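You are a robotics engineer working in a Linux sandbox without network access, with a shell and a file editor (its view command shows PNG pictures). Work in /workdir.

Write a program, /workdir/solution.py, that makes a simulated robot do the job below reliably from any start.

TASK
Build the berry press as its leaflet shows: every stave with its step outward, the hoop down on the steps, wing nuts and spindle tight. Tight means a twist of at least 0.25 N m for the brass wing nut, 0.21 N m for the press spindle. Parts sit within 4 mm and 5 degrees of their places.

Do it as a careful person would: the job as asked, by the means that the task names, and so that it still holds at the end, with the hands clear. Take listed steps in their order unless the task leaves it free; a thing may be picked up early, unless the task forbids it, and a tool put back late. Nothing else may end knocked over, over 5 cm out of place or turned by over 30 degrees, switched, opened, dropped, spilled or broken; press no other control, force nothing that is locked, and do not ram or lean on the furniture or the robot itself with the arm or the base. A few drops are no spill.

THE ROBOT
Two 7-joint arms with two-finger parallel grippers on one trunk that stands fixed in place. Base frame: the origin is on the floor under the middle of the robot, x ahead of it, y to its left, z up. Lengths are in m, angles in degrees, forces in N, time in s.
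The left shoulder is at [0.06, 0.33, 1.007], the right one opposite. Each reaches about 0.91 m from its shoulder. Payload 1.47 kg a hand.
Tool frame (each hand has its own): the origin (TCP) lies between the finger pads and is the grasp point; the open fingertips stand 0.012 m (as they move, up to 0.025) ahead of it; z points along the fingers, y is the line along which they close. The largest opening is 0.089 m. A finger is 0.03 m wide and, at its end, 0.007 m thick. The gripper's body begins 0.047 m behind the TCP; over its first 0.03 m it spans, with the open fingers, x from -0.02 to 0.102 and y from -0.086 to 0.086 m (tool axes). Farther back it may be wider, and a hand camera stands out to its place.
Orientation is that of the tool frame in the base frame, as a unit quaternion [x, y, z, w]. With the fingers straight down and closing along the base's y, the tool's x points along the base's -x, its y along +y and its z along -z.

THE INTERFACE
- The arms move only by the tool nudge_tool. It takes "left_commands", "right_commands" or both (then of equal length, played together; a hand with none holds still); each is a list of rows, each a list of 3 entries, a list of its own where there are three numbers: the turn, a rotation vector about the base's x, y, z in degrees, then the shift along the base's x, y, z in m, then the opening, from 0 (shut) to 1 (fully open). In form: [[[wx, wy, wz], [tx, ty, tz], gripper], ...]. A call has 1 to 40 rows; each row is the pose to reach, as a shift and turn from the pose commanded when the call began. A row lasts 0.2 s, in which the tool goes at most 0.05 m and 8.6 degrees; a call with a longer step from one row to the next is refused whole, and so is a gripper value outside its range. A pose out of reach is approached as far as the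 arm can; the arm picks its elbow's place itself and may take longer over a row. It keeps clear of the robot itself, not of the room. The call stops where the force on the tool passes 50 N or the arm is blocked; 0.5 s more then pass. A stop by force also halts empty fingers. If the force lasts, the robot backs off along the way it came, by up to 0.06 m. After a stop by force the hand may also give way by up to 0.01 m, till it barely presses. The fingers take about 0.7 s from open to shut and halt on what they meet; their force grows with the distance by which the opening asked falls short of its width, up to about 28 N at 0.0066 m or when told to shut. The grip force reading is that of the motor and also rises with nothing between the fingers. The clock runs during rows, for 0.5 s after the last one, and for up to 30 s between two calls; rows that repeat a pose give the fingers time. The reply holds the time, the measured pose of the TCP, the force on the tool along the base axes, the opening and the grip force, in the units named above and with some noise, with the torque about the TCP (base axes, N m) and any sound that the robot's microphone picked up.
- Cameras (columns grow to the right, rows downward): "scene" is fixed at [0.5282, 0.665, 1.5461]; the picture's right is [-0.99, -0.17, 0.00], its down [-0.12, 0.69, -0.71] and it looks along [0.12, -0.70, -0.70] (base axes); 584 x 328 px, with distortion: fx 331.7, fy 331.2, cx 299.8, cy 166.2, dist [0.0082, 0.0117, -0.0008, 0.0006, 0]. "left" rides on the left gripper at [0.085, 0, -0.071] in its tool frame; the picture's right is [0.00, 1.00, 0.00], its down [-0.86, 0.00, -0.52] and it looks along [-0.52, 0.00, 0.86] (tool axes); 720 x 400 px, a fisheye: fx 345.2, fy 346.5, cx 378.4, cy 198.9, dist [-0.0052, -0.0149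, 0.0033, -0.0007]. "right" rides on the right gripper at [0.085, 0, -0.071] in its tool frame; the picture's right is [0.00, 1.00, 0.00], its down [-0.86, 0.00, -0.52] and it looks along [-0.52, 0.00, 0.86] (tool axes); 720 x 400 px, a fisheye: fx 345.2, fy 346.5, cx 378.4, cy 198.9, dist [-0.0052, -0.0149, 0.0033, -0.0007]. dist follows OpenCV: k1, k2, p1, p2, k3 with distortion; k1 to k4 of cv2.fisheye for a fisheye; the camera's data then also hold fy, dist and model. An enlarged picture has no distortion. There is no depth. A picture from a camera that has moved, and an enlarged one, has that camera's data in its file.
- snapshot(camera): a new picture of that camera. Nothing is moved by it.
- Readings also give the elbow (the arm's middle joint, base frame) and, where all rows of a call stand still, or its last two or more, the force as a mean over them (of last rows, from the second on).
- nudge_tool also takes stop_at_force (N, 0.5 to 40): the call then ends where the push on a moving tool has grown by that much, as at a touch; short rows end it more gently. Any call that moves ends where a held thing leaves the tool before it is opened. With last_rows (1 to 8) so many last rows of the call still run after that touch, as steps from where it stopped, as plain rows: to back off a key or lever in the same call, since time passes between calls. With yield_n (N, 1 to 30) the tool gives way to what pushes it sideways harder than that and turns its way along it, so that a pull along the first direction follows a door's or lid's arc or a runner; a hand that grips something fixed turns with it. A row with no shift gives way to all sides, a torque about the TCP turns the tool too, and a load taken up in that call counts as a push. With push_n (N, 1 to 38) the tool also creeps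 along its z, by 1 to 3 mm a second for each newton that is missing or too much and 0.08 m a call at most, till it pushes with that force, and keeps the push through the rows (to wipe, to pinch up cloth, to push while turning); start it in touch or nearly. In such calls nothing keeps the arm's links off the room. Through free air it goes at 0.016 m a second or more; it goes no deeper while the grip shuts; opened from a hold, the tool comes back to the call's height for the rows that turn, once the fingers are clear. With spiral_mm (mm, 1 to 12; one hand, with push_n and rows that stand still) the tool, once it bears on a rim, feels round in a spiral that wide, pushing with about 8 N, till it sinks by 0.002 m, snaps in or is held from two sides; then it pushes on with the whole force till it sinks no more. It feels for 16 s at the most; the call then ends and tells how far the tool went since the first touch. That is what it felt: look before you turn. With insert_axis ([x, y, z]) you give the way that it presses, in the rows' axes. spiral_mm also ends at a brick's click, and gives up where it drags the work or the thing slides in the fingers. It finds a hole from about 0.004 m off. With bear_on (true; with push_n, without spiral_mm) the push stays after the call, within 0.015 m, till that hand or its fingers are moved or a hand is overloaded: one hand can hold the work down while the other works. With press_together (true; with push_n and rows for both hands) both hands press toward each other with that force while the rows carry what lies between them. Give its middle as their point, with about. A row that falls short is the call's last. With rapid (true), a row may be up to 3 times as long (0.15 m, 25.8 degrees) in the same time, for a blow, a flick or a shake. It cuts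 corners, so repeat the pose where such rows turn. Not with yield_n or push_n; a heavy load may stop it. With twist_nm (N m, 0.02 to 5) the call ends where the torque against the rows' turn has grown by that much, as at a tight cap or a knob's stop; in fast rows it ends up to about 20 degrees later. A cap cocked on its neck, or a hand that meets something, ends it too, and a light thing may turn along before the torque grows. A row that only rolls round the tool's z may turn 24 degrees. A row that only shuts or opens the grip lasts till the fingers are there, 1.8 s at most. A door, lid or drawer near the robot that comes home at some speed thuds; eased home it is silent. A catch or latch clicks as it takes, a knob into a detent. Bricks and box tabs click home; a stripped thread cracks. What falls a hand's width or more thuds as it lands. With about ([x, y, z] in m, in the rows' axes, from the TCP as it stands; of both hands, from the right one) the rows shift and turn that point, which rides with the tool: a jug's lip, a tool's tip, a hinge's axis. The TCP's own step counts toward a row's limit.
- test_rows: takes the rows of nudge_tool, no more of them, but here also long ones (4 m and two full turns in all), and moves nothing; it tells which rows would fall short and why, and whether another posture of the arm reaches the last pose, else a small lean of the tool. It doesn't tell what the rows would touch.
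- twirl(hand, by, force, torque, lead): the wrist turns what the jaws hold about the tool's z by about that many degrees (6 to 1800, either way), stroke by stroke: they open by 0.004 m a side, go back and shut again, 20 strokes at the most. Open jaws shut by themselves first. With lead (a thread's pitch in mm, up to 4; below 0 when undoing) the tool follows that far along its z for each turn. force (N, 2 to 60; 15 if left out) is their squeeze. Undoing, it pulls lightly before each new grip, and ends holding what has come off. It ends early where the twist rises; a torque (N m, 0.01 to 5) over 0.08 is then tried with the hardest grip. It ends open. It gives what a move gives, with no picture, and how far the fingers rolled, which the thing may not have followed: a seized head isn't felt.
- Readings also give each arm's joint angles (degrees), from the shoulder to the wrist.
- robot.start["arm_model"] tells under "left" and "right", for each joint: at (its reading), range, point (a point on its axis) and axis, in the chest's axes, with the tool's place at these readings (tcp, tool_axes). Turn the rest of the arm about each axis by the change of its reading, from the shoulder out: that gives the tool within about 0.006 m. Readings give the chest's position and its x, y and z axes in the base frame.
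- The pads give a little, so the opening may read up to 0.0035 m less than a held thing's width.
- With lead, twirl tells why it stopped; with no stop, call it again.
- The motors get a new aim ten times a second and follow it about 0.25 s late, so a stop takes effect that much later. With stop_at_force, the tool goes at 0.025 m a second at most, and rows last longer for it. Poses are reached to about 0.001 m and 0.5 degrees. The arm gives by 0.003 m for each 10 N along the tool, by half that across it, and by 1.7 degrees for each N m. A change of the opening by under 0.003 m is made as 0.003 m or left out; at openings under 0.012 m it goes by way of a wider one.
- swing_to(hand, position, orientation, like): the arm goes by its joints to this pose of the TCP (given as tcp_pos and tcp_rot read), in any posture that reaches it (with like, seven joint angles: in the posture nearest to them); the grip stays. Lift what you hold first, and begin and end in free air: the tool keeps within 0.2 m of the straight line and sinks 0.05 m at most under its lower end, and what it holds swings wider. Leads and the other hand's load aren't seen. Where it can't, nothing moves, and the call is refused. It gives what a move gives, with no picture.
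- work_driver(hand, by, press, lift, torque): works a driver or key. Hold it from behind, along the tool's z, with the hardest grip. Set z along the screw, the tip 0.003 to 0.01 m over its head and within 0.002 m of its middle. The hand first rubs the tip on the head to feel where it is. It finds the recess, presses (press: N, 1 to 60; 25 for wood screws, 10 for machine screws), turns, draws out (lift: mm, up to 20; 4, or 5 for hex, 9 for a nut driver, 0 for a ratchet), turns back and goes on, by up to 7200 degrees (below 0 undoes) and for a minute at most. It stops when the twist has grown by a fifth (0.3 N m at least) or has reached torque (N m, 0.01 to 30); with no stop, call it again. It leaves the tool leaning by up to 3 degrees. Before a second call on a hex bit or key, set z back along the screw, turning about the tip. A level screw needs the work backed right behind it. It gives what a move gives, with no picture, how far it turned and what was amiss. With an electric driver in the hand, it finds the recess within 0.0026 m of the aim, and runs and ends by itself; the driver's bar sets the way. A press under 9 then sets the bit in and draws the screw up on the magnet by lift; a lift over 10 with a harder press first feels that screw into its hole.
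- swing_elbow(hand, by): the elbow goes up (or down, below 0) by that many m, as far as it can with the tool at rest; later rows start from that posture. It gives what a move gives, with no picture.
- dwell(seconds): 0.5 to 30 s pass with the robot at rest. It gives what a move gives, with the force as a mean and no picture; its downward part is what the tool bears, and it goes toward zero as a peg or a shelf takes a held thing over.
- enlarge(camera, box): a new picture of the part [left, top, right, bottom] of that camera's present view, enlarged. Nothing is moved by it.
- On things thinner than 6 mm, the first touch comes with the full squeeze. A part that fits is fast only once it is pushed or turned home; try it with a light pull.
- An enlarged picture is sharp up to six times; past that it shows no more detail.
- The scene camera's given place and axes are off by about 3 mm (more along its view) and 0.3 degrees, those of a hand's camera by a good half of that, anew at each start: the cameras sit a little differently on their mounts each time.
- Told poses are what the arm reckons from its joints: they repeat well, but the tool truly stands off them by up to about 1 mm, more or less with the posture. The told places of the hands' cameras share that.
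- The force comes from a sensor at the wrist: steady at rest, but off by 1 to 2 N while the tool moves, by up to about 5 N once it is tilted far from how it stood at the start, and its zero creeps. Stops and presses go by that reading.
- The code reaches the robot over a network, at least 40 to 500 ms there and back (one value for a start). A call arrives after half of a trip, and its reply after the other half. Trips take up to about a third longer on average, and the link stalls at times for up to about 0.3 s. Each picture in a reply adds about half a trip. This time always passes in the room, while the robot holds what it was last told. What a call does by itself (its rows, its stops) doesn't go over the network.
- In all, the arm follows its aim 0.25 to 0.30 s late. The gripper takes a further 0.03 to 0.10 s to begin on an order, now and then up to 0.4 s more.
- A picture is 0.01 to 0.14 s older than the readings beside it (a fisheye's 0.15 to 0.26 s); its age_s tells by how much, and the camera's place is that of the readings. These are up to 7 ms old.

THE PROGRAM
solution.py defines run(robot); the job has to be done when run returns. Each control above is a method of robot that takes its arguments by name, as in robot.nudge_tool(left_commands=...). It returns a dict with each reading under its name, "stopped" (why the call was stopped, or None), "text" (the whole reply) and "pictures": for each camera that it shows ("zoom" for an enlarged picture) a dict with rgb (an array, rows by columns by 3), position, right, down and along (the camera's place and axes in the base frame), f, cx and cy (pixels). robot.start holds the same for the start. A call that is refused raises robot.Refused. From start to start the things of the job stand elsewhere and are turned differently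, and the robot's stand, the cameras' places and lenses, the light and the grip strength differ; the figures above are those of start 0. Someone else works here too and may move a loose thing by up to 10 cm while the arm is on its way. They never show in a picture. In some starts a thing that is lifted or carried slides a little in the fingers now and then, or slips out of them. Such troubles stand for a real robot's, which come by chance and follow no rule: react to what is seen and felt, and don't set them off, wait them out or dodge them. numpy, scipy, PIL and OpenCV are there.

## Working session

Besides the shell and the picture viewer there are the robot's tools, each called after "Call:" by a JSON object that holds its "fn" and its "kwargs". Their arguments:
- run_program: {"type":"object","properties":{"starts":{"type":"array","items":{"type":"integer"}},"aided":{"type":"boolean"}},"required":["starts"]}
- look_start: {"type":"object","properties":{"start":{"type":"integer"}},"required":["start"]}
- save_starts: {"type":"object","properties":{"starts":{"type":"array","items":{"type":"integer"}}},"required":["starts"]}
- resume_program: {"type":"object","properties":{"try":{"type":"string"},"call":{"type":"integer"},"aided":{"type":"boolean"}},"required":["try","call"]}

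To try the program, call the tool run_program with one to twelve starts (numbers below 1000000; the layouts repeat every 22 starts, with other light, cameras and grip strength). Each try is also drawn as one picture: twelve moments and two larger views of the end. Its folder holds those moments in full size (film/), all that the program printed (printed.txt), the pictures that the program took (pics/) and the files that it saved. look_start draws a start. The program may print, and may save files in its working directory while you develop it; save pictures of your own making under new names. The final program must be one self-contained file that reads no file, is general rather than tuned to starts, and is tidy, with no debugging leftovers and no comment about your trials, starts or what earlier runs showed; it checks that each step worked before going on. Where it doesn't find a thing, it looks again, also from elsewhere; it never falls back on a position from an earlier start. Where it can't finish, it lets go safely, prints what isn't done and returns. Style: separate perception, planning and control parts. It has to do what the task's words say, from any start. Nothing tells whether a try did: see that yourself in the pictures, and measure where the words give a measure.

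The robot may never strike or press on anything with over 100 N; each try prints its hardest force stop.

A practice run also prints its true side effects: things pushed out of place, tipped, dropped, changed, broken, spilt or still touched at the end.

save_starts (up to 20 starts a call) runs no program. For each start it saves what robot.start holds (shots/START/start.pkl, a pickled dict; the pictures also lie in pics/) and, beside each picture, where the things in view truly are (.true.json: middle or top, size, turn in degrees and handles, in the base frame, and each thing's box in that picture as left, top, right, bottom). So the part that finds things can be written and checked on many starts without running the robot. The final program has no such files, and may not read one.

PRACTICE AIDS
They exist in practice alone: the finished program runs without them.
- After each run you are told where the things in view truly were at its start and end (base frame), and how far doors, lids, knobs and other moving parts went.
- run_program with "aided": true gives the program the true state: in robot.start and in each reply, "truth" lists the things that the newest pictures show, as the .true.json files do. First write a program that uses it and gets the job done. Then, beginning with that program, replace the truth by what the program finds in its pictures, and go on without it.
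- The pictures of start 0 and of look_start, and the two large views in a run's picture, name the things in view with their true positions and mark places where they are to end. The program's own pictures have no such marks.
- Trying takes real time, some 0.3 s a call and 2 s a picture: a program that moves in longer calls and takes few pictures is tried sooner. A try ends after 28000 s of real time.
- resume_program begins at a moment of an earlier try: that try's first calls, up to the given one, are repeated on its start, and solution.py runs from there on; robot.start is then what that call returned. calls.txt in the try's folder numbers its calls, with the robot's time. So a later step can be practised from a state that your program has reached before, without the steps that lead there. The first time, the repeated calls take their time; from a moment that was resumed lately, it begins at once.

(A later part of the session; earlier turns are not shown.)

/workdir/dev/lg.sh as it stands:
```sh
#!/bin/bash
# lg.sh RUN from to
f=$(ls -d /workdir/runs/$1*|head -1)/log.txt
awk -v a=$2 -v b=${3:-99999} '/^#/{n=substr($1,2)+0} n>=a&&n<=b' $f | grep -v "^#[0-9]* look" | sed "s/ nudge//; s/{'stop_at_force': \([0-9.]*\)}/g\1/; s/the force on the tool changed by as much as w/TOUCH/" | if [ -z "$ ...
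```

```bash
cd /workdir && cat dev/t3.py dev/trace.py dev/dv.py dev/plan.py
```

```text
def screw(b,hand,pitch=None):
    z0=hand.pose[2,3]; tot=0
    for k in range(4):
        if -hand.arm.sign*hand.reading('joint angles')[6]>110: break
        a=hand.aim; hand.play([a@turn(Z*x) for x in (20,40,60,60)],push_n=4,twist_nm=.3); tot+=60
    for k in range(8):
        r=hand.call('twirl',hand=hand.side,by=360 if k<2 else 720,lead=pitch,torque=.35); hand.aim=hand.pose
        if r['stopped']: break
    hand.grip(.05); hand.move(lifted(hand.aim,.05),step=.02); hand.look()
def run(robot):
    b=Bench(robot)
    try:
        b.survey(); log(missing_from(b.things)); save(b,'survey'); full=b.pan.pose[1,3]<0
        b.draw_pan_near(); save(b,'pan')
        seats=leaflet_seats(); st=sorted(b.all(STAVE),key=lambda s:-s.pose[1,3])
        if full:
            for k,s in enumerate(seats[:12]):
                v=st.pop(0 if k<6 else -1); b.fit(s,v); save(b,s.name)
            h=b.all(HOOP)[0]; b.fit(Seat('hoop',HOOP,shift(Z*.116),.006),h); h.pose=b.pan.pose@seats[12].pose;  b.refit(h,b.hands[0].look()); save(b,'hoop')
        for s,v in zip(seats[13:17],[b.all(PLATE)[0],*b.all(TUBE),b.all(BEAM)[0]]):
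            if s.kind is PLATE: s=s._replace(pose=lifted(s.pose,.003))
            b.fit(s,v); save(b,s.name)
        for seat,part in zip(seats[17:],b.all(NUT)+b.all(SPINDLE)):
            low=.016 if part.kind is NUT else .03
            ends=[b.pan.pose@lifted(seat.pose,low)@turn(Z*a) for a in range(0,360,20)]; e=seat.entry-low+.025
            hand,transfer=b.take(part,ends,e,steepest=2 if part.kind is NUT else 100)
            relative=inverse(b.pan.pose)@transfer.end
            b.lift(hand); b.travel(hand,lifted(transfer.end,e)@inverse(hand.hold))
            view=hand.look(); b.register(view); b.measure(hand,view)
            tool=b.pan.pose@relative@inverse(hand.hold); log('seated tool z',tool[2,3]-low)
            hand.move(lifted(tool,e-.02)); hand.move(lifted(tool,-low),step=.002,stop_at_force=3)
            hand.look()
            if part.kind is SPINDLE:
                b.release(hand,transfer.grasp.opening); part.pose=levelled(part.pose)
                hand,_=b.take(part,[part.pose],.03,steepest=2,grips=[(Z*.02,Y,.0236,0)])
            hand.load=None
            screw(b,hand,2 if part.kind is NUT else 3); part.pose=b.pan.pose@seat.pose; b.built.append(part); save(b,seat.name)
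    except Exception: log(traceback.format_exc())
    print(' '*3000)
import pickle,time,traceback,os
def _f(a,n=1): return ' '.join('%.*f'%(n,x) for x in np.ravel(a))
def _p(p): return '(%s y%.1f t%.1f)'%(_f(p[:3,3]*1000),heading(p[:3,0]),min(angle_between(p[:3,2],Z),angle_between(p[:3,2],-Z)))
_N=[0,0]; _T0=time.time(); _LOG=open('log.txt','w'); BENCH=[None]
def log(*a): print(*a,file=_LOG,flush=True)
_call=Hand.call
def call(self,control,**a):
    r=_call(self,control,**a); _N[0]+=1
    o={k:v for k,v in a.items() if 'commands' not in k and k not in('hand','camera','position','orientation','like')}
    n=len(a.get(self.side+'_commands',[])); E=''
    if n and not r['stopped'] and set(o)<={'stop_at_force'}:
        w,t,_=a[self.side+'_commands'][-1]; e=(self.pose-displaced(self.aim,w,t))[:3,3]*1000
        if norm(e)>1.5: E='e '+_f(e)+' J '+_f(self.reading('joint angles'),0)
        if norm(e)>2.5 and norm(self.reading('ft_force'))<6: E+=' SHORT'
    if control=='enlarge': log('#%d look'%_N[0],self.side[0],a['box'])
    else: log('#%d t%.0f'%(_N[0],r['t']),control[:5],self.side[0],n,o or '',_p(self.pose),'F',_f(self.reading('ft_force')),'M',_f(self.reading('moment'),2),'w%.1f'%(self.reading('opening')*1000),'j7 %.0f'%self.reading('joint angles')[6],E,(r['stopped'] or '').split('): ')[-1][:45])
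    txt=' | '.join(l for l in r['text'].split('\n') if l.strip() and not l.startswith(('left_','right_','chest','t:','stopped in','truth')) and 'joints allow' not in l and 'mean' not in l)
    if txt and control!='enlarge': log('   TEXT',txt[:400])
    return r
Hand.call=call
def overlay(view,things,others):
    im=view.rgb[:,:,::-1].copy()
    for t in things:
        for u in view.project(apply(t.pose,t.shape.points[view.edges_of(t,others)])): cv2.circle(im,tuple(np.round(u*16).astype(int)),14,(0,255,0),-1,cv2.LINE_AA,4)
    return im
NAMES={'pan':'berry press pan','stave':'oak stave'}
def truth_of(b,t):
    tr=[x for x in b.hands[0].readings.get('truth') or [] if t.kind.name in x['name']]
    if not tr: return ''
    x=min(tr,key=lambda x:norm(t.middle-x['centre']))
    return 'TRUTH d '+_f((t.middle-x['centre'])*1000)+' dyaw %.1f tilt %s'%(wrapped(heading(t.pose[:3,0])-x.get('yaw',0),t.kind.period or 1e-3),x.get('tilt'))
def traced(name,which):
    f=getattr(Bench,name)
    def g(self,*a,**k):
        t=which(self,*a); before=t.pose; r=f(self,*a,**k); v=[x for x in a if isinstance(x,View)][0]
        log('   ',name,t.kind.name,_p(t.pose),'moved',_f((t.middle-apply(before,t.shape.middle))*1000),'rot',_f(rotation_between(before,t.pose)),'score %.2f'%r,truth_of(self,t))
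        cv2.imwrite('o%03d_%s.jpg'%(_N[0],name),overlay(v,[t],self.things)); return r
    setattr(Bench,name,g)
traced('refit',lambda s,p,*a:p); traced('register',lambda s,*a:s.pan); traced('measure',lambda s,h,*a:h.load)
KINDS={k.name:k for k in (PAN,STAVE,RACK,HOOP,PLATE,TUBE,BOARD,BEAM,NUT,SPINDLE)}
def save(b,tag=''):
    pickle.dump(([(t.kind.name,t.pose,t in b.built) for t in b.things],b.ground.inland.astype(np.float16),b.ground.heights.astype(np.float32),[(h.mount,h.width,b.things.index(h.load) if h.load else None,h.hold) for h in b.hands]),open('s%03d.pkl'%_N[0],'wb'))
    log('== SAVE',_N[0],tag,'real %.0f cpu %.0f'%(time.time()-_T0,time.process_time()))
def restore(b,blob,n):
    import base64,zlib
    th,inl,h,hs=pickle.loads(zlib.decompress(base64.b85decode(blob))); b.ground=Ground.__new__(Ground); b.ground.inland,b.ground.heights=inl.astype(float),h
    b.things=[Thing(KINDS[k],p) for k,p,_ in th]; b.built=[t for t,x in zip(b.things,th) if x[2]]
    for hand,(m,w,l,ho) in zip(b.hands,hs): hand.mount,hand.width,hand.load,hand.hold=m,w,None if l is None else b.things[l],ho
    _N[0]=n
import json,glob,cv2,numpy as np,inspect,sys,time
for f in sorted(glob.glob('/workdir/src/[1-4]*.py')): exec(compile(open(f).read(),f,'exec'))
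def pic(f):
    f=f.replace('.png',''); j=json.load(open(f+'.json')); j={k:(np.array(v) if isinstance(v,list) else v) for k,v in j.items()}
    j['rgb']=cv2.imread(f+'.png')[:,:,::-1].copy(); return j
def mnt(c): return shift(c[:3])@turn(np.degrees(c[3:6]))
def draw(view,things,s=1,others=None,crop=False):
    im=cv2.resize(view.rgb[:,:,::-1].copy(),None,fx=s,fy=s,interpolation=cv2.INTER_CUBIC)
    for t in things:
        i=view.edges_of(t,things if others is None else others)
        for u in view.project(apply(t.pose,t.shape.points[i])):
            cv2.circle(im,tuple(np.round(((u+.5)*s-.5)*16).astype(int)),14,(0,255,0),-1,cv2.LINE_AA,4)
    return im
def sheet(ims,cols,out='/workdir/tmp/m.png'):
    H=max(i.shape[0] for i in ims);W=max(i.shape[1] for i in ims)
    M=np.zeros(((len(ims)+cols-1)//cols*H,cols*W,3),np.uint8)
    for k,i in enumerate(ims): M[k//cols*H:k//cols*H+i.shape[0],k%cols*W:k%cols*W+i.shape[1]]=i
    cv2.imwrite(out,M)
def show(p): return np.round(p[:3,3]*1000,1).tolist(),round(float(heading(p[:3,0])),1),np.round(p[:3,2],4).tolist()
def fit_dims(make,names,items,widths=(1.0,.6,.35,.25),mount=None,posefree=(1,1,1,1,1,1),extra=False,fixed={}):
    """items: list of (pose, views, others). Fits shape dims (+poses, +camera mount)."""
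    from scipy.spatial import cKDTree
    cover=Shape._cover; Shape._cover=lambda s,x:None
    par={n:inspect.signature(make).parameters[n].default for n in names}; par.update(fixed)
    poses=[i[0] for i in items]; ex=np.zeros(3)
    for w in widths:
      for it in range(2):
        sh=make(**par); alt=[make(**{**par,n:par[n]+.05}) for n in names]
        J=[];r=[];W=[]
        for k,(p0,views,others) in enumerate(items):
            th=Thing(None,poses[k],sh)
            for m in match_edges(th,views,others,2.5*w*MM):
                miss,tr=m.misses(th.pose,w*MM); P,G=m.gradient(th.pose)
                cols=[]
                for a in alt:
                    d,i=cKDTree(a.points).query(m.points); dp=a.points[i]-m.points
                    dp-=(dp*a.tangents[i]).sum(1)[:,None]*a.tangents[i]; dp[norm(dp,axis=1)>.15*MM]=0
                    cols.append(((dp@th.pose[:3,:3].T)*G).sum(1)/(.05*MM))
                Jp=np.zeros((len(P),6*len(items))); Jp[:,6*k:6*k+6]=np.hstack([G,np.cross(P-th.pose[:3,3],G)*10])*posefree
                Rc=m.view.pose[:3,:3]
                Jc=-np.hstack([G@Rc,np.cross(P-m.view.eye,G)@Rc*3])*(mount is not None)
                Je=np.c_[m.across/m.scale*1000,((m.view.project(P)-m.view.centre)*m.across).sum(1)/m.scale*3]*extra
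                J.append(np.hstack([np.array(cols).T.reshape(len(P),-1),Jp,Jc,Je]));r.append(miss);W.append(tr)
        J=np.vstack(J);r=np.concatenate(r);W=np.concatenate(W)
        d=np.linalg.solve(J.T*W@J+np.eye(J.shape[1])*.02,J.T*W@r)
        for n,x in zip(names,d): par[n]+=x/MM
        d=d[len(names):]
        for k in range(len(items)): poses[k]=displaced(poses[k],np.degrees(d[6*k+3:6*k+6]*10),d[6*k:6*k+3])
        if mount is not None:
            mount=mount@shift(d[-9:-6])@turn(np.degrees(d[-6:-3]*3)); ex+=d[-3:]*[1000,1000,3]
            for v in {id(v):v for i in items for v in i[1]}.values(): v.pose=v.told@mount; v.centre=v.centre+d[-3:-1]*1000; v.focal*=1+3*d[-1]
    print(make.__name__,{k:round(float(v),2) for k,v in par.items()},'trust %.2f rms %.3f'%(W.mean(),np.sqrt((W*r*r).sum()/W.sum())/MM),ex if extra else '')
    for p in poses[:3]: print('  ',show(p))
    Shape._cover=cover
    return sh,poses,mount
def fk(a,q):
    q=np.array(q,float); q[::2]*=-a.sign
    R3=(turn(Z*q[0])@turn(Y*q[1])@turn(Z*q[2]))[:3,:3];R4=R3@turn(Y*q[3])[:3,:3];R6=R4@(turn(Z*q[4])@turn(Y*q[5]))[:3,:3]
    T=shift(a.shoulder+R3@a.UPPER+R4@a.FORE+R6@a.HAND);T[:3,:3]=R6@turn(Z*(q[6]+180))[:3,:3];return T
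CAMERA = frame([0.085, 0, -0.071], [-0.856, 0, -0.517], [-0.517, 0, 0.856])
def told_cam(h):
    t=CAMERA.copy(); t[:3,3]=[.0844,.0004,-.071] if h=='left' else [.0841,-.0013,-.0711]; return t
def finger_mount(files,h):
    vs=[View(pic(f),np.eye(4)) for f in files]; told=told_cam(h)
    for v in vs: v.pose=told
    t=Thing(None,np.eye(4),fingertips_shape()); a=fit_pose(t,vs,reach=6*MM,slack=(5,5,5,.05,.05,.05),finest=.15*MM)
    return inverse(told)@inverse(t.pose)@told,a
def hview(f,h,m,w=89):
    v=View(pic(f),m); v.fingers=[Thing(None,v.told@inverse(told_cam(h)),gripper_shape(w))]; return v
def survey_views(run):
    fs=sorted(glob.glob(f'/workdir/runs/{run}/pics/*zoom.png'))
    groups={'left':fs[0:4:2],'right':fs[1:4:2]} if run<'010' else {'left':fs[:3],'right':fs[3:6]}
    vs=[]
    for h,g in groups.items():
        m,a=finger_mount(g,h); vs+=[hview(f,h,m) for f in g]
    return vs
SURVEYS=[r.split('/')[-1] for r in sorted(glob.glob('/workdir/runs/009*')+glob.glob('/workdir/runs/01[012]*')) if len(glob.glob(r+'/pics/*zoom.png'))>=4]
def crop(v,t,n=450,others=[]):
    u=v.project(apply(t.pose,t.shape.corners)); c=(u.min(0)+u.max(0))/2; r=np.ptp(u,axis=0).max()/2*1.25; s=n/(2*r)
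    w=View.__new__(View); w.__dict__.update(v.__dict__); w.rgb=cv2.warpAffine(v.rgb,np.array([[s,0,n/2-s*c[0]],[0,s,n/2-s*c[1]]]),(n,n),flags=cv2.INTER_CUBIC); w.focal=v.focal*s; w.centre=(v.centre-c)*s+n/2
    return draw(w,[t],others=others)
KINDS={k.name:k for k in (PAN,STAVE,RACK,HOOP,PLATE,TUBE,BOARD,BEAM,NUT,SPINDLE)}
def world(run):
    import pickle
    th,inl,h=pickle.load(open(f'/workdir/tmp/w_{run}.pkl','rb')); g=Ground.__new__(Ground); g.inland,g.heights=inl,h
    return [Thing(KINDS[n],p) for n,p in th],g
ARMS=[Arm('left',[0,0,1.007]),Arm('right',[0,0,1.007])]
def state(run,n):
    import pickle
    th,inl,h,hs=pickle.load(open(glob.glob(f'/workdir/runs/{run}*/s{n:03d}.pkl')[0],'rb')); g=Ground.__new__(Ground); g.inland,g.heights=inl.astype(float),h
    return [Thing(KINDS[x[0]],x[1]) for x in th],g,hs
def tp(p): return np.round(p[:3,3]*1000).tolist(),round(float(heading(p[:3,0]))),round(float(angle_between(p[:3,2],-Z)))
import os
exec(open('/workdir/dev/dv.py').read())
arms=[Arm('left',[0,0,1.007]),Arm('right',[0,0,1.007])]
def desc(t):
    if t is None: return 'NONE'
    a,b=t.start@t.grasp.tool,t.end@t.grasp.tool
    return '%s%.1f(%d,%d)'%('LR'[t.arm.sign<0],t.cost,angle_between(a[:3,2],-Z)+.5,angle_between(b[:3,2],-Z)+.5)
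for f in sorted(glob.glob('/workdir/tmp/w_*pkl'))[int(sys.argv[1])::2]:
    run=f.split('w_')[-1][:-4]
    if len(sys.argv)>2 and sys.argv[2] not in run: continue
    th,g=world(run); t0=time.time(); of=lambda k:[t for t in th if t.kind is k]; pan=of(PAN)[0]; beam=of(BEAM)[0]
    rel=lambda *no:Relief(g,[t for t in th if t not in no]); out=[run]
    carry=GraspPlanner(rel(beam),arms[:1],BEAM,.05).best(beam.pose,[beam.pose]); r=rel(pan,beam); out+=[show(pan.pose)[:2]]
    for i in range(3):
        dp=DragPlanner(r,arms,pan,of(STAVE)); d=dp.best(arms[1])
        if d is None: break
        t,way=d; pan.pose=p=way[-1]; out+=['->',round(heading(t.grasp.tool[:3,3])),show(p)[:2],desc(t),'awk %.1f'%dp.awkwardness(p[None])[0],'%.0fs'%(time.time()-t0)]
    r=rel(beam); t0=time.time(); t=None
    for i,ends in enumerate(resting_places(BEAM,BEAM.rests[0],r,[],arms[0].shoulder+.4*X)):
        e=GraspPlanner(r,arms[:1],BEAM,.03).best_end(arms[0],carry.grasp,ends)
        if e is not None: beam.pose=e; t=carry; break
    if os.environ.get('PANONLY'): print(*out,show(beam.pose)[:2],desc(t),'%.0fs'%(time.time()-t0)); continue
    out+=['\n  beam',show(beam.pose)[:2],desc(t),'%.0fs'%(time.time()-t0),'\n ']; t0=time.time()
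    st=sorted(of(STAVE),key=lambda s:-s.pose[1,3]); seats=[p@turn(Z*(a-90))@shift([0,POCKET_RADIUS,.012]) for a in range(105,105+360,30)]
    lefts=sorted(range(12),key=lambda k:norm(seats[k][:3,3]-arms[0].shoulder)-norm(seats[k][:3,3]-arms[1].shoulder))[:6]
    for k,s in enumerate(seats):
        v=st.pop(0 if k in lefts else -1); t=GraspPlanner(rel(v),arms,STAVE,.04).best(v.pose,[s]); out+=[desc(t)]; v.pose=s
    out+=['%.0fs\n '%(time.time()-t0)]
    for v,loc,e,steep in [(of(HOOP)[0],[0,0,114],12,100),(of(PLATE)[0],[0,0,14],110,100),(of(TUBE)[0],[112,0,28],148,100),(of(TUBE)[1],[-112,0,28],148,100),(beam,[0,0,129],47,100),(of(NUT)[0],[112,0,170],10,2),(of(NUT)[1],[-112,0,170],10,2),(of(SPINDLE)[0],[0,0,190],57,100)]:
        t0=time.time(); s=p@shift(np.array(loc)*MM); ends=[s@tw for tw in v.kind.twins] if v.kind not in(NUT,SPINDLE) else [s@turn(Z*a) for a in range(0,360,20)]
        t=GraspPlanner(rel(v),arms,v.kind,e*MM,steep).best(v.pose,ends); out+=[v.kind.name,desc(t),'%.0fs'%(time.time()-t0)]; v.pose=lifted(s,-.019 if v.kind in(HOOP,NUT) else 0)
        if v.kind is SPINDLE and t: out+=['w%.0f'%(t.grasp.width/MM)]
    print(*out,flush=True)
```

```bash
cd /workdir && M=1 W=260 dev/lg.sh 016_start24 111 170
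```

```text
#111 t306 l 18  (480.2 420.4 1049.3 y-0.1 t10.1) F -0.1 -0.2 -0.1 M 0.01 -0.01 0.00 w45.5 j7 -12  
#112 t311 r 21  (576.6 -399.1 828.9 y-82.7 t0.3) F -0.1 -0.3 0.1 M 0.04 -0.01 0.00 w60.5 j7 101  
    refit wing nut (577.2 -399.4 738.7 y7.0 t0.0) moved 0.6 0.3 0.0 rot -0.0 -0.0 -0.2 score 0.99 
#114 t312 r 2  (577.1 -399.1 828.8 y-82.7 t0.3) F -0.1 -0.3 0.1 M 0.04 -0.01 0.01 w60.5 j7 101  
#115 t316 r 3 g7 (576.9 -399.2 768.7 y-82.7 t0.3) F -0.2 -0.4 0.3 M 0.06 -0.03 0.01 w60.5 j7 105  
#116 t318 r 2  (577.0 -399.1 769.0 y-83.0 t0.3) F 0.1 -0.4 0.3 M 0.07 0.00 0.01 w45.5 j7 105  
#117 t320 r 5  (577.6 -399.2 799.0 y-83.0 t0.3) F 0.0 -0.3 -0.4 M 0.03 0.01 0.00 w45.5 j7 103  
#118 t325 r 25  (546.5 106.5 966.1 y34.8 t0.8) F -0.2 -0.4 -0.2 M 0.06 -0.03 -0.01 w45.5 j7 28  
    register pan (610.9 14.9 740.1 y-55.8 t0.1) moved -0.3 -0.3 -0.4 rot -0.0 0.0 -0.7 score 0.87 TRUTH d -0.9 -0.7 0.6 dyaw -0.8 tilt 0
    measure wing nut (546.7 106.5 936.1 y-55.2 t0.8) moved -0.3 -0.4 0.2 rot 0.2 -0.3 0.0 score 0.98 
seated tool z 0.9213416858778363
#120 t327 r 2  (548.2 108.3 945.8 y34.3 t0.4) F -0.2 -0.3 -0.2 M 0.04 -0.03 0.00 w45.5 j7 29  
#121 t329 r 14 g3 (548.0 107.2 937.8 y34.3 t0.4) F -0.1 -0.3 -0.1 M 0.06 -0.02 -0.01 w45.5 j7 29  TOUCH
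#123 t330 r 4 {'push_n': 4, 'twist_nm': 0.3} (548.0 107.8 932.2 y-26.0 t0.2) F -0.1 -0.2 -0.1 M 0.03 0.00 0.01 w45.5 j7 86  
#124 t332 r 4 {'push_n': 4, 'twist_nm': 0.3} (548.1 108.1 928.5 y-85.8 t0.1) F -0.8 0.4 2.4 M 0.02 0.02 0.02 w45.5 j7 142  
#125 t360 twirl r 0 {'by': 360, 'lead': 2, 'torque': 0.35} (547.9 107.6 927.7 y-85.5 t0.3) F -0.1 -0.4 0.1 M 0.06 -0.01 0.00 w67.5 j7 131  
   TEXT fingers rolled: 360.0 | strokes: 3
#126 t388 twirl r 0 {'by': 360, 'lead': 2, 'torque': 0.35} (548.0 107.4 926.6 y-85.9 t0.6) F 0.0 -0.5 0.1 M 0.08 -0.01 0.01 w67.5 j7 128  
   TEXT fingers rolled: 360.0 | strokes: 3
#127 t438 twirl r 0 {'by': 720, 'lead': 2, 'torque': 0.35} (547.8 107.2 924.9 y-86.4 t0.4) F -0.4 -0.3 0.1 M 0.05 -0.06 0.00 w67.5 j7 126  
   TEXT fingers rolled: 720.0 | strokes: 5
#128 t488 twirl r 0 {'by': 720, 'lead': 2, 'torque': 0.35} (547.8 107.8 922.5 y-86.4 t1.2) F -0.5 -0.3 -0.1 M 0.05 -0.09 0.01 w67.5 j7 126  
   TEXT fingers rolled: 720.0 | strokes: 5
#129 t515 twirl r 0 {'by': 720, 'lead': 2, 'torque': 0.35} (548.9 108.2 918.9 y28.1 t1.1) F -1.1 1.2 0.1 M -0.01 -0.11 -0.03 w18.5 j7 18  the grip shut on nothing
   TEXT fingers rolled: 43.0 | strokes: 2 | stopped: the grip shut on nothing
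#130 t517 r 2  (549.0 108.2 918.9 y28.1 t1.1) F -0.4 -0.1 0.1 M 0.02 -0.07 0.00 w50.0 j7 18  
#131 t518 r 4  (548.8 107.7 969.3 y28.1 t1.1) F -0.5 -0.3 0.2 M 0.05 -0.09 0.00 w50.0 j7 18  
== SAVE 132 wing nut 1 real 589 cpu 74
#133 t524 r 18  (714.5 -258.2 837.5 y69.8 t0.1) F -0.4 -0.2 0.3 M 0.03 -0.08 0.00 w59.8 j7 -59  
    refit wing nut (715.5 -259.6 739.8 y159.7 t0.0) moved 0.6 -1.2 -0.1 rot 0.0 -0.0 -0.0 score 0.98 
#135 t525 r 2  (715.3 -260.2 838.0 y69.8 t0.1) F -0.5 -0.2 0.0 M 0.02 -0.09 -0.01 w59.8 j7 -59  
#136 t528 r 3 g7 (715.0 -259.9 777.2 y69.8 t0.1) F -0.4 -0.2 0.2 M 0.03 -0.07 0.01 w59.8 j7 -59  
#137 t530 r 2  (715.0 -259.8 777.2 y69.8 t0.1) F -0.5 -0.3 0.4 M 0.04 -0.06 0.01 w45.8 j7 -59  
#138 t532 r 5  (715.4 -259.8 807.9 y69.8 t0.1) F -0.5 -0.3 0.0 M 0.04 -0.08 0.00 w17.8 j7 -59  the held thing left the tool; the commanded p
#139 t536 r 16  (673.3 -78.1 973.3 y14.5 t0.2) F -0.6 -0.4 0.2 M 0.05 -0.09 0.00 w0.0 j7 9  
    register pan (611.2 15.2 740.4 y-55.3 t0.2) moved 0.4 0.2 0.4 rot 0.0 0.0 0.5 score 0.84 TRUTH d -0.5 -0.5 0.9 dyaw -0.3 tilt 0
    measure wing nut (673.6 -78.1 936.1 y104.3 t0.1) moved -0.1 -0.0 0.1 rot -0.0 0.0 -0.0 score 0.26 
seated tool z 0.9283624110385706
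#141 t537 r 2  (674.6 -77.4 953.4 y15.1 t0.1) F -0.4 -0.3 0.1 M 0.04 -0.08 0.00 w0.0 j7 9  
#142 t540 r 14 g3 (674.7 -77.4 935.4 y14.9 t0.1) F -0.8 -0.3 0.7 M 0.02 -0.11 0.02 w0.0 j7 9  TOUCH
#144 t542 r 4 {'push_n': 4, 'twist_nm': 0.3} (675.9 -77.5 935.4 y-45.5 t0.6) F -1.2 -1.9 4.2 M 0.01 -0.07 0.00 w0.0 j7 66  
#145 t544 r 4 {'push_n': 4, 'twist_nm': 0.3} (675.1 -77.4 935.3 y-105.6 t0.9) F -2.2 -0.9 4.7 M 0.00 -0.07 0.00 w0.0 j7 123  
#146 t546 twirl r 0 {'by': 360, 'lead': 2, 'torque': 0.35} (675.0 -77.4 935.3 y-105.1 t0.7) F -0.6 -0.3 0.6 M 0.04 -0.10 0.00 w0.0 j7 122  the jaws are shut, and hold nothing
   TEXT fingers rolled: 0.0 | strokes: 0 | stopped: the jaws are shut, and hold nothing
#147 t547 r 2  (675.0 -77.4 935.3 y-105.2 t0.7) F -0.6 -0.3 0.2 M 0.05 -0.09 0.00 w50.0 j7 122  
#148 t549 r 4  (675.1 -77.6 985.8 y-105.2 t0.7) F -0.5 -0.3 0.1 M 0.04 -0.08 -0.01 w50.0 j7 123  
== SAVE 149 wing nut 2 real 620 cpu 75
#150 t555 r 16  (547.5 -360.3 828.5 y-111.6 t39.2) F -0.6 -0.5 1.1 M -0.09 -0.09 -0.08 w72.1 j7 52  
    refit spindle (556.1 -335.0 758.2 y-19.1 t82.9) moved -0.1 0.8 0.1 rot -1.2 -0.4 0.7 score 0.15 
#152 t562 r 27  (498.7 -357.9 1050.6 y0.0 t41.5) F -1.5 -0.5 -0.1 M 0.00 -0.25 0.01 w72.1 j7 1  
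#154 t564 r 8  (498.1 -257.7 1051.0 y0.0 t41.5) F -1.6 -0.4 -0.2 M 0.00 -0.27 -0.01 w72.1 j7 18  
#156 t580 r 16  (470.4 -393.5 912.6 y-34.0 t7.3) F -0.8 -0.4 0.1 M 0.06 -0.12 0.01 w72.1 j7 30  
    refit spindle (471.7 -394.6 822.9 y56.1 t0.0) moved -0.3 -0.7 -0.0 rot 0.0 0.0 0.3 score 0.00 
#158 t584 r 16  (484.7 -444.9 1050.3 y-0.0 t42.3) F -1.6 -0.5 -0.2 M 0.00 -0.26 0.00 w72.1 j7 -18  
#160 t587 r 8  (484.6 -345.1 1050.6 y-0.1 t42.3) F -1.6 -0.4 -0.2 M -0.01 -0.26 -0.01 w72.1 j7 -2  
#162 t601 r 16  (458.6 -456.4 913.3 y-35.2 t7.6) F -0.8 -0.4 0.0 M 0.04 -0.13 0.01 w72.1 j7 22  
    refit spindle (460.7 -456.9 823.3 y53.9 t0.0) moved 0.1 0.1 0.0 rot -0.0 0.0 -1.0 score 0.00 
#164 t605 r 16  (484.4 -506.7 1049.9 y-0.1 t42.6) F -1.6 -0.5 -0.3 M 0.00 -0.26 0.01 w72.1 j7 -34  
#166 t608 r 8  (485.1 -407.0 1049.7 y-0.1 t42.6) F -1.6 -0.6 -0.2 M 0.01 -0.26 0.02 w72.1 j7 -17  
Traceback (most recent call last):
  File "solution.py", line 1533, in run
    hand,transfer=b.take(part,ends,e,steepest=2 if part.kind is NUT else 100)
    ^^^^^^^^^^^^^
TypeError: cannot unpack non-iterable NoneType object
```

```bash
cd /workdir && M=1 W=240 dev/lg.sh 016_start28 127 180
```

```text
#127 t390 l 17  (480.5 420.0 1049.8 y-0.0 t10.2) F -0.1 -0.2 0.1 M 0.02 -0.02 -0.01 w45.6 j7 -13  
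#128 t394 r 16  (591.4 -332.6 826.9 y-41.9 t0.2) F -0.9 -0.2 -0.8 M 0.03 -0.13 0.00 w60.0 j7 49  
    refit wing nut (591.2 -331.6 738.4 y137.7 t0.0) moved -0.6 1.0 0.0 rot -0.0 -0.0 -0.0 score 1.00 
#130 t396 r 2  (591.1 -331.5 827.2 y-41.9 t0.3) F -0.8 -0.2 -0.8 M 0.03 -0.11 0.00 w33.9 j7 49  
#131 t400 r 3 g7 (591.3 -331.6 767.3 y-41.9 t0.3) F -0.7 0.3 -0.7 M -0.03 -0.10 0.00 w33.9 j7 51  
#132 t401 r 2  (591.2 -331.6 767.4 y-41.9 t0.3) F -0.8 0.3 -0.8 M -0.03 -0.10 -0.01 w20.0 j7 52  
#133 t403 r 5  (591.2 -331.6 797.8 y-41.9 t0.3) F -0.5 -0.2 -1.0 M 0.03 -0.07 0.00 w20.0 j7 50  
#134 t408 r 21  (534.1 145.7 965.8 y48.4 t0.6) F -0.5 -0.1 -1.2 M 0.02 -0.08 0.00 w20.0 j7 7  
    register pan (600.8 56.6 740.2 y-52.4 t0.0) moved -1.7 -1.1 -0.5 rot 0.0 0.0 -0.2 score 0.89 TRUTH d -0.7 -0.2 0.7 dyaw -0.4 tilt 0
    measure wing nut (533.7 145.3 937.1 y48.0 t0.3) moved -0.3 -0.6 0.3 rot -0.0 0.0 -0.0 score 0.96 
seated tool z 0.9198965335122321
#136 t410 r 2  (532.7 145.6 944.7 y48.4 t0.6) F -0.8 0.3 -1.6 M -0.03 -0.10 -0.01 w20.0 j7 8  
#137 t413 r 14 g3 (532.5 145.5 936.6 y48.3 t0.6) F -1.4 -1.2 -1.2 M 0.03 -0.12 0.00 w20.0 j7 8  TOUCH
#139 t415 r 4 {'push_n': 4, 'twist_nm': 0.3} (532.9 145.7 931.2 y-11.6 t0.7) F -2.2 0.1 -0.8 M 0.01 -0.10 -0.01 w20.0 j7 65  
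#140 t417 r 4 {'push_n': 4, 'twist_nm': 0.3} (532.7 146.2 926.8 y-71.8 t0.9) F -2.7 0.3 4.5 M 0.00 -0.02 0.04 w20.0 j7 122  
#141 t443 twirl r 0 {'by': 360, 'lead': 2, 'torque': 0.35} (533.5 145.4 925.8 y-71.9 t1.4) F -0.9 -0.1 -0.4 M 0.02 -0.13 -0.01 w30.7 j7 117  
   TEXT fingers rolled: 360.0 | strokes: 3
#142 t469 twirl r 0 {'by': 360, 'lead': 2, 'torque': 0.35} (532.1 145.4 924.5 y-72.2 t1.4) F -0.9 -0.1 -0.7 M 0.02 -0.13 0.00 w28.8 j7 116  
   TEXT fingers rolled: 360.0 | strokes: 3
#143 t517 twirl r 0 {'by': 720, 'lead': 2, 'torque': 0.35} (532.0 145.2 920.8 y-72.7 t1.5) F -0.6 0.3 -0.8 M -0.03 -0.08 0.00 w28.5 j7 116  
   TEXT fingers rolled: 720.0 | strokes: 5
#144 t564 twirl r 0 {'by': 720, 'lead': 2, 'torque': 0.35} (532.6 144.9 917.9 y-72.7 t2.3) F -1.0 0.0 -0.1 M 0.03 -0.11 -0.01 w28.5 j7 116  
   TEXT fingers rolled: 720.0 | strokes: 5
#145 t611 twirl r 0 {'by': 720, 'lead': 2, 'torque': 0.35} (532.2 145.9 917.8 y-73.0 t2.1) F -0.8 -0.2 -0.4 M 0.04 -0.09 -0.01 w28.5 j7 116  
   TEXT fingers rolled: 720.0 | strokes: 5
#146 t658 twirl r 0 {'by': 720, 'lead': 2, 'torque': 0.35} (531.3 146.0 918.0 y-73.1 t1.4) F -0.6 0.0 -0.3 M 0.02 -0.07 -0.01 w28.5 j7 116  
   TEXT fingers rolled: 720.0 | strokes: 5
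#147 t707 twirl r 0 {'by': 720, 'lead': 2, 'torque': 0.35} (532.4 146.4 917.9 y-73.1 t1.4) F -0.6 -0.4 -0.3 M 0.07 -0.08 0.00 w28.5 j7 116  
   TEXT fingers rolled: 720.0 | strokes: 5
#148 t756 twirl r 0 {'by': 720, 'lead': 2, 'torque': 0.35} (532.9 145.2 918.0 y-72.9 t1.5) F -0.7 -0.6 -0.3 M 0.11 -0.10 0.01 w28.5 j7 116  
   TEXT fingers rolled: 720.0 | strokes: 5
#149 t757 r 2  (532.9 145.2 918.0 y-72.9 t1.5) F -0.7 -0.6 -0.2 M 0.09 -0.09 0.01 w50.4 j7 116  
#150 t759 r 4  (532.7 145.6 967.8 y-73.0 t1.5) F -0.5 -0.5 -0.3 M 0.09 -0.06 0.00 w50.4 j7 116  
== SAVE 151 wing nut 1 real 1103 cpu 98
#152 t765 r 18  (624.7 -253.7 838.9 y-90.2 t0.2) F -0.4 -0.3 0.0 M 0.05 -0.04 0.01 w60.5 j7 91  
    refit wing nut (626.3 -252.0 750.7 y90.2 t0.0) moved 0.5 1.5 -0.0 rot -0.0 -0.0 0.3 score 0.99 
#154 t767 r 2  (625.5 -252.0 838.1 y-89.7 t0.2) F -0.7 -0.2 -0.1 M 0.03 -0.08 -0.01 w34.4 j7 91  
#155 t770 r 3 g7 (625.9 -251.6 779.0 y-89.7 t0.2) F -0.7 -0.1 -0.1 M 0.03 -0.10 0.00 w34.4 j7 90  
#156 t772 r 2  (625.7 -251.8 779.1 y-89.7 t0.2) F -0.8 0.0 0.2 M 0.01 -0.10 0.00 w20.0 j7 90  
#157 t774 r 5  (625.9 -251.6 809.4 y-89.7 t0.2) F -0.8 -0.5 -0.8 M 0.10 -0.09 -0.01 w20.0 j7 90  
#158 t780 r 25  (668.7 -32.3 964.3 y27.5 t0.3) F -0.2 -0.7 -0.6 M 0.11 -0.01 -0.02 w20.0 j7 -0  
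    register pan (600.5 56.9 740.3 y-51.8 t0.0) moved -0.2 0.2 0.1 rot 0.0 0.0 0.6 score 0.89 TRUTH d -0.9 0.0 0.8 dyaw 0.2 tilt 0
    measure wing nut (668.7 -32.3 936.1 y27.4 t0.3) moved -0.3 -0.1 0.1 rot 0.0 -0.0 -0.0 score 0.94 
seated tool z 0.9194936843269713
#160 t782 r 2  (669.9 -31.3 944.1 y28.2 t0.3) F -0.5 -0.2 -0.6 M 0.05 -0.05 0.00 w20.0 j7 -1  
#161 t784 r 14 g3 (669.2 -31.1 936.2 y28.2 t0.2) F -1.5 -1.1 -1.0 M 0.10 -0.07 0.00 w20.0 j7 -1  TOUCH
#163 t786 r 4 {'push_n': 4, 'twist_nm': 0.3} (669.5 -30.5 930.3 y-31.6 t0.5) F -2.0 1.2 -0.1 M 0.10 -0.03 -0.01 w20.0 j7 56  
#164 t788 r 4 {'push_n': 4, 'twist_nm': 0.3} (670.1 -29.9 926.5 y-91.6 t0.9) F -0.6 2.1 1.6 M 0.19 -0.06 0.03 w20.0 j7 113  
#165 t814 twirl r 0 {'by': 360, 'lead': 2, 'torque': 0.35} (670.3 -30.5 924.8 y-91.9 t0.8) F -0.5 -0.7 0.2 M 0.12 -0.07 0.00 w30.7 j7 114  
   TEXT fingers rolled: 360.0 | strokes: 3
#166 t840 twirl r 0 {'by': 360, 'lead': 2, 'torque': 0.35} (670.0 -30.8 924.3 y-92.1 t1.0) F -0.9 -0.5 0.0 M 0.08 -0.11 0.00 w28.8 j7 114  
   TEXT fingers rolled: 360.0 | strokes: 3
#167 t886 twirl r 0 {'by': 720, 'lead': 2, 'torque': 0.35} (670.8 -30.3 921.4 y-91.8 t1.5) F -1.0 -0.8 -0.1 M 0.14 -0.14 0.00 w28.5 j7 114  
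   TEXT fingers rolled: 720.0 | strokes: 5
#168 t934 twirl r 0 {'by': 720, 'lead': 2, 'torque': 0.35} (670.8 -30.6 919.5 y-91.8 t1.5) F -1.1 -0.4 0.0 M 0.09 -0.16 0.00 w28.5 j7 114  
   TEXT fingers rolled: 720.0 | strokes: 5
#169 t981 twirl r 0 {'by': 720, 'lead': 2, 'torque': 0.35} (670.9 -30.7 918.3 y-92.0 t1.1) F -0.9 -0.8 0.1 M 0.15 -0.12 -0.01 w28.5 j7 115  
   TEXT fingers rolled: 720.0 | strokes: 5
#170 t1030 twirl r 0 {'by': 720, 'lead': 2, 'torque': 0.35} (669.8 -30.8 917.8 y-92.8 t1.3) F -0.8 -0.6 0.4 M 0.12 -0.08 0.00 w28.5 j7 116  
   TEXT fingers rolled: 720.0 | strokes: 5
#171 t1087 twirl r 0 {'by': 720, 'lead': 2, 'torque': 0.35} (669.8 -31.2 917.8 y-92.6 t0.9) F -0.6 -0.3 0.0 M 0.06 -0.08 0.00 w28.5 j7 115  
   TEXT fingers rolled: 720.0 | strokes: 7
#172 t1144 twirl r 0 {'by': 720, 'lead': 2, 'torque': 0.35} (670.4 -30.4 917.8 y-92.6 t1.2) F -0.9 -0.7 -0.1 M 0.14 -0.11 0.00 w28.5 j7 115  
   TEXT fingers rolled: 720.0 | strokes: 7
#173 t1145 r 2  (670.4 -30.4 917.9 y-92.6 t1.2) F -1.0 -0.8 -0.1 M 0.14 -0.13 0.00 w50.4 j7 115  
#174 t1147 r 4  (670.6 -31.2 967.6 y-92.6 t1.2) F -0.8 -0.7 -0.2 M 0.11 -0.10 0.00 w50.4 j7 116  
== SAVE 175 wing nut 2 real 1768 cpu 99
Traceback (most recent call last):
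  File "solution.py", line 1533, in run
    hand,transfer=b.take(part,ends,e,steepest=2 if part.kind is NUT else 100)
                  ~~~~~~^^^^^^^^^^^^^^^^^^^^^^^^^^^^^^^^^^^^^^^^^^^^^^^^^^^^^
  File "solution.py", line 1384, in take
    return self.pick(part, transfer), transfer
           ~~~~~~~~~^^^^^^^^^^^^^^^^
  File "solution.py", line 1343, in pick
    hand, grasp, before = self.use(transfer.arm), transfer.grasp, part.pose
                                   ^^^^^^^^^^^^
AttributeError: 'NoneType' object has no attribute 'arm'
```

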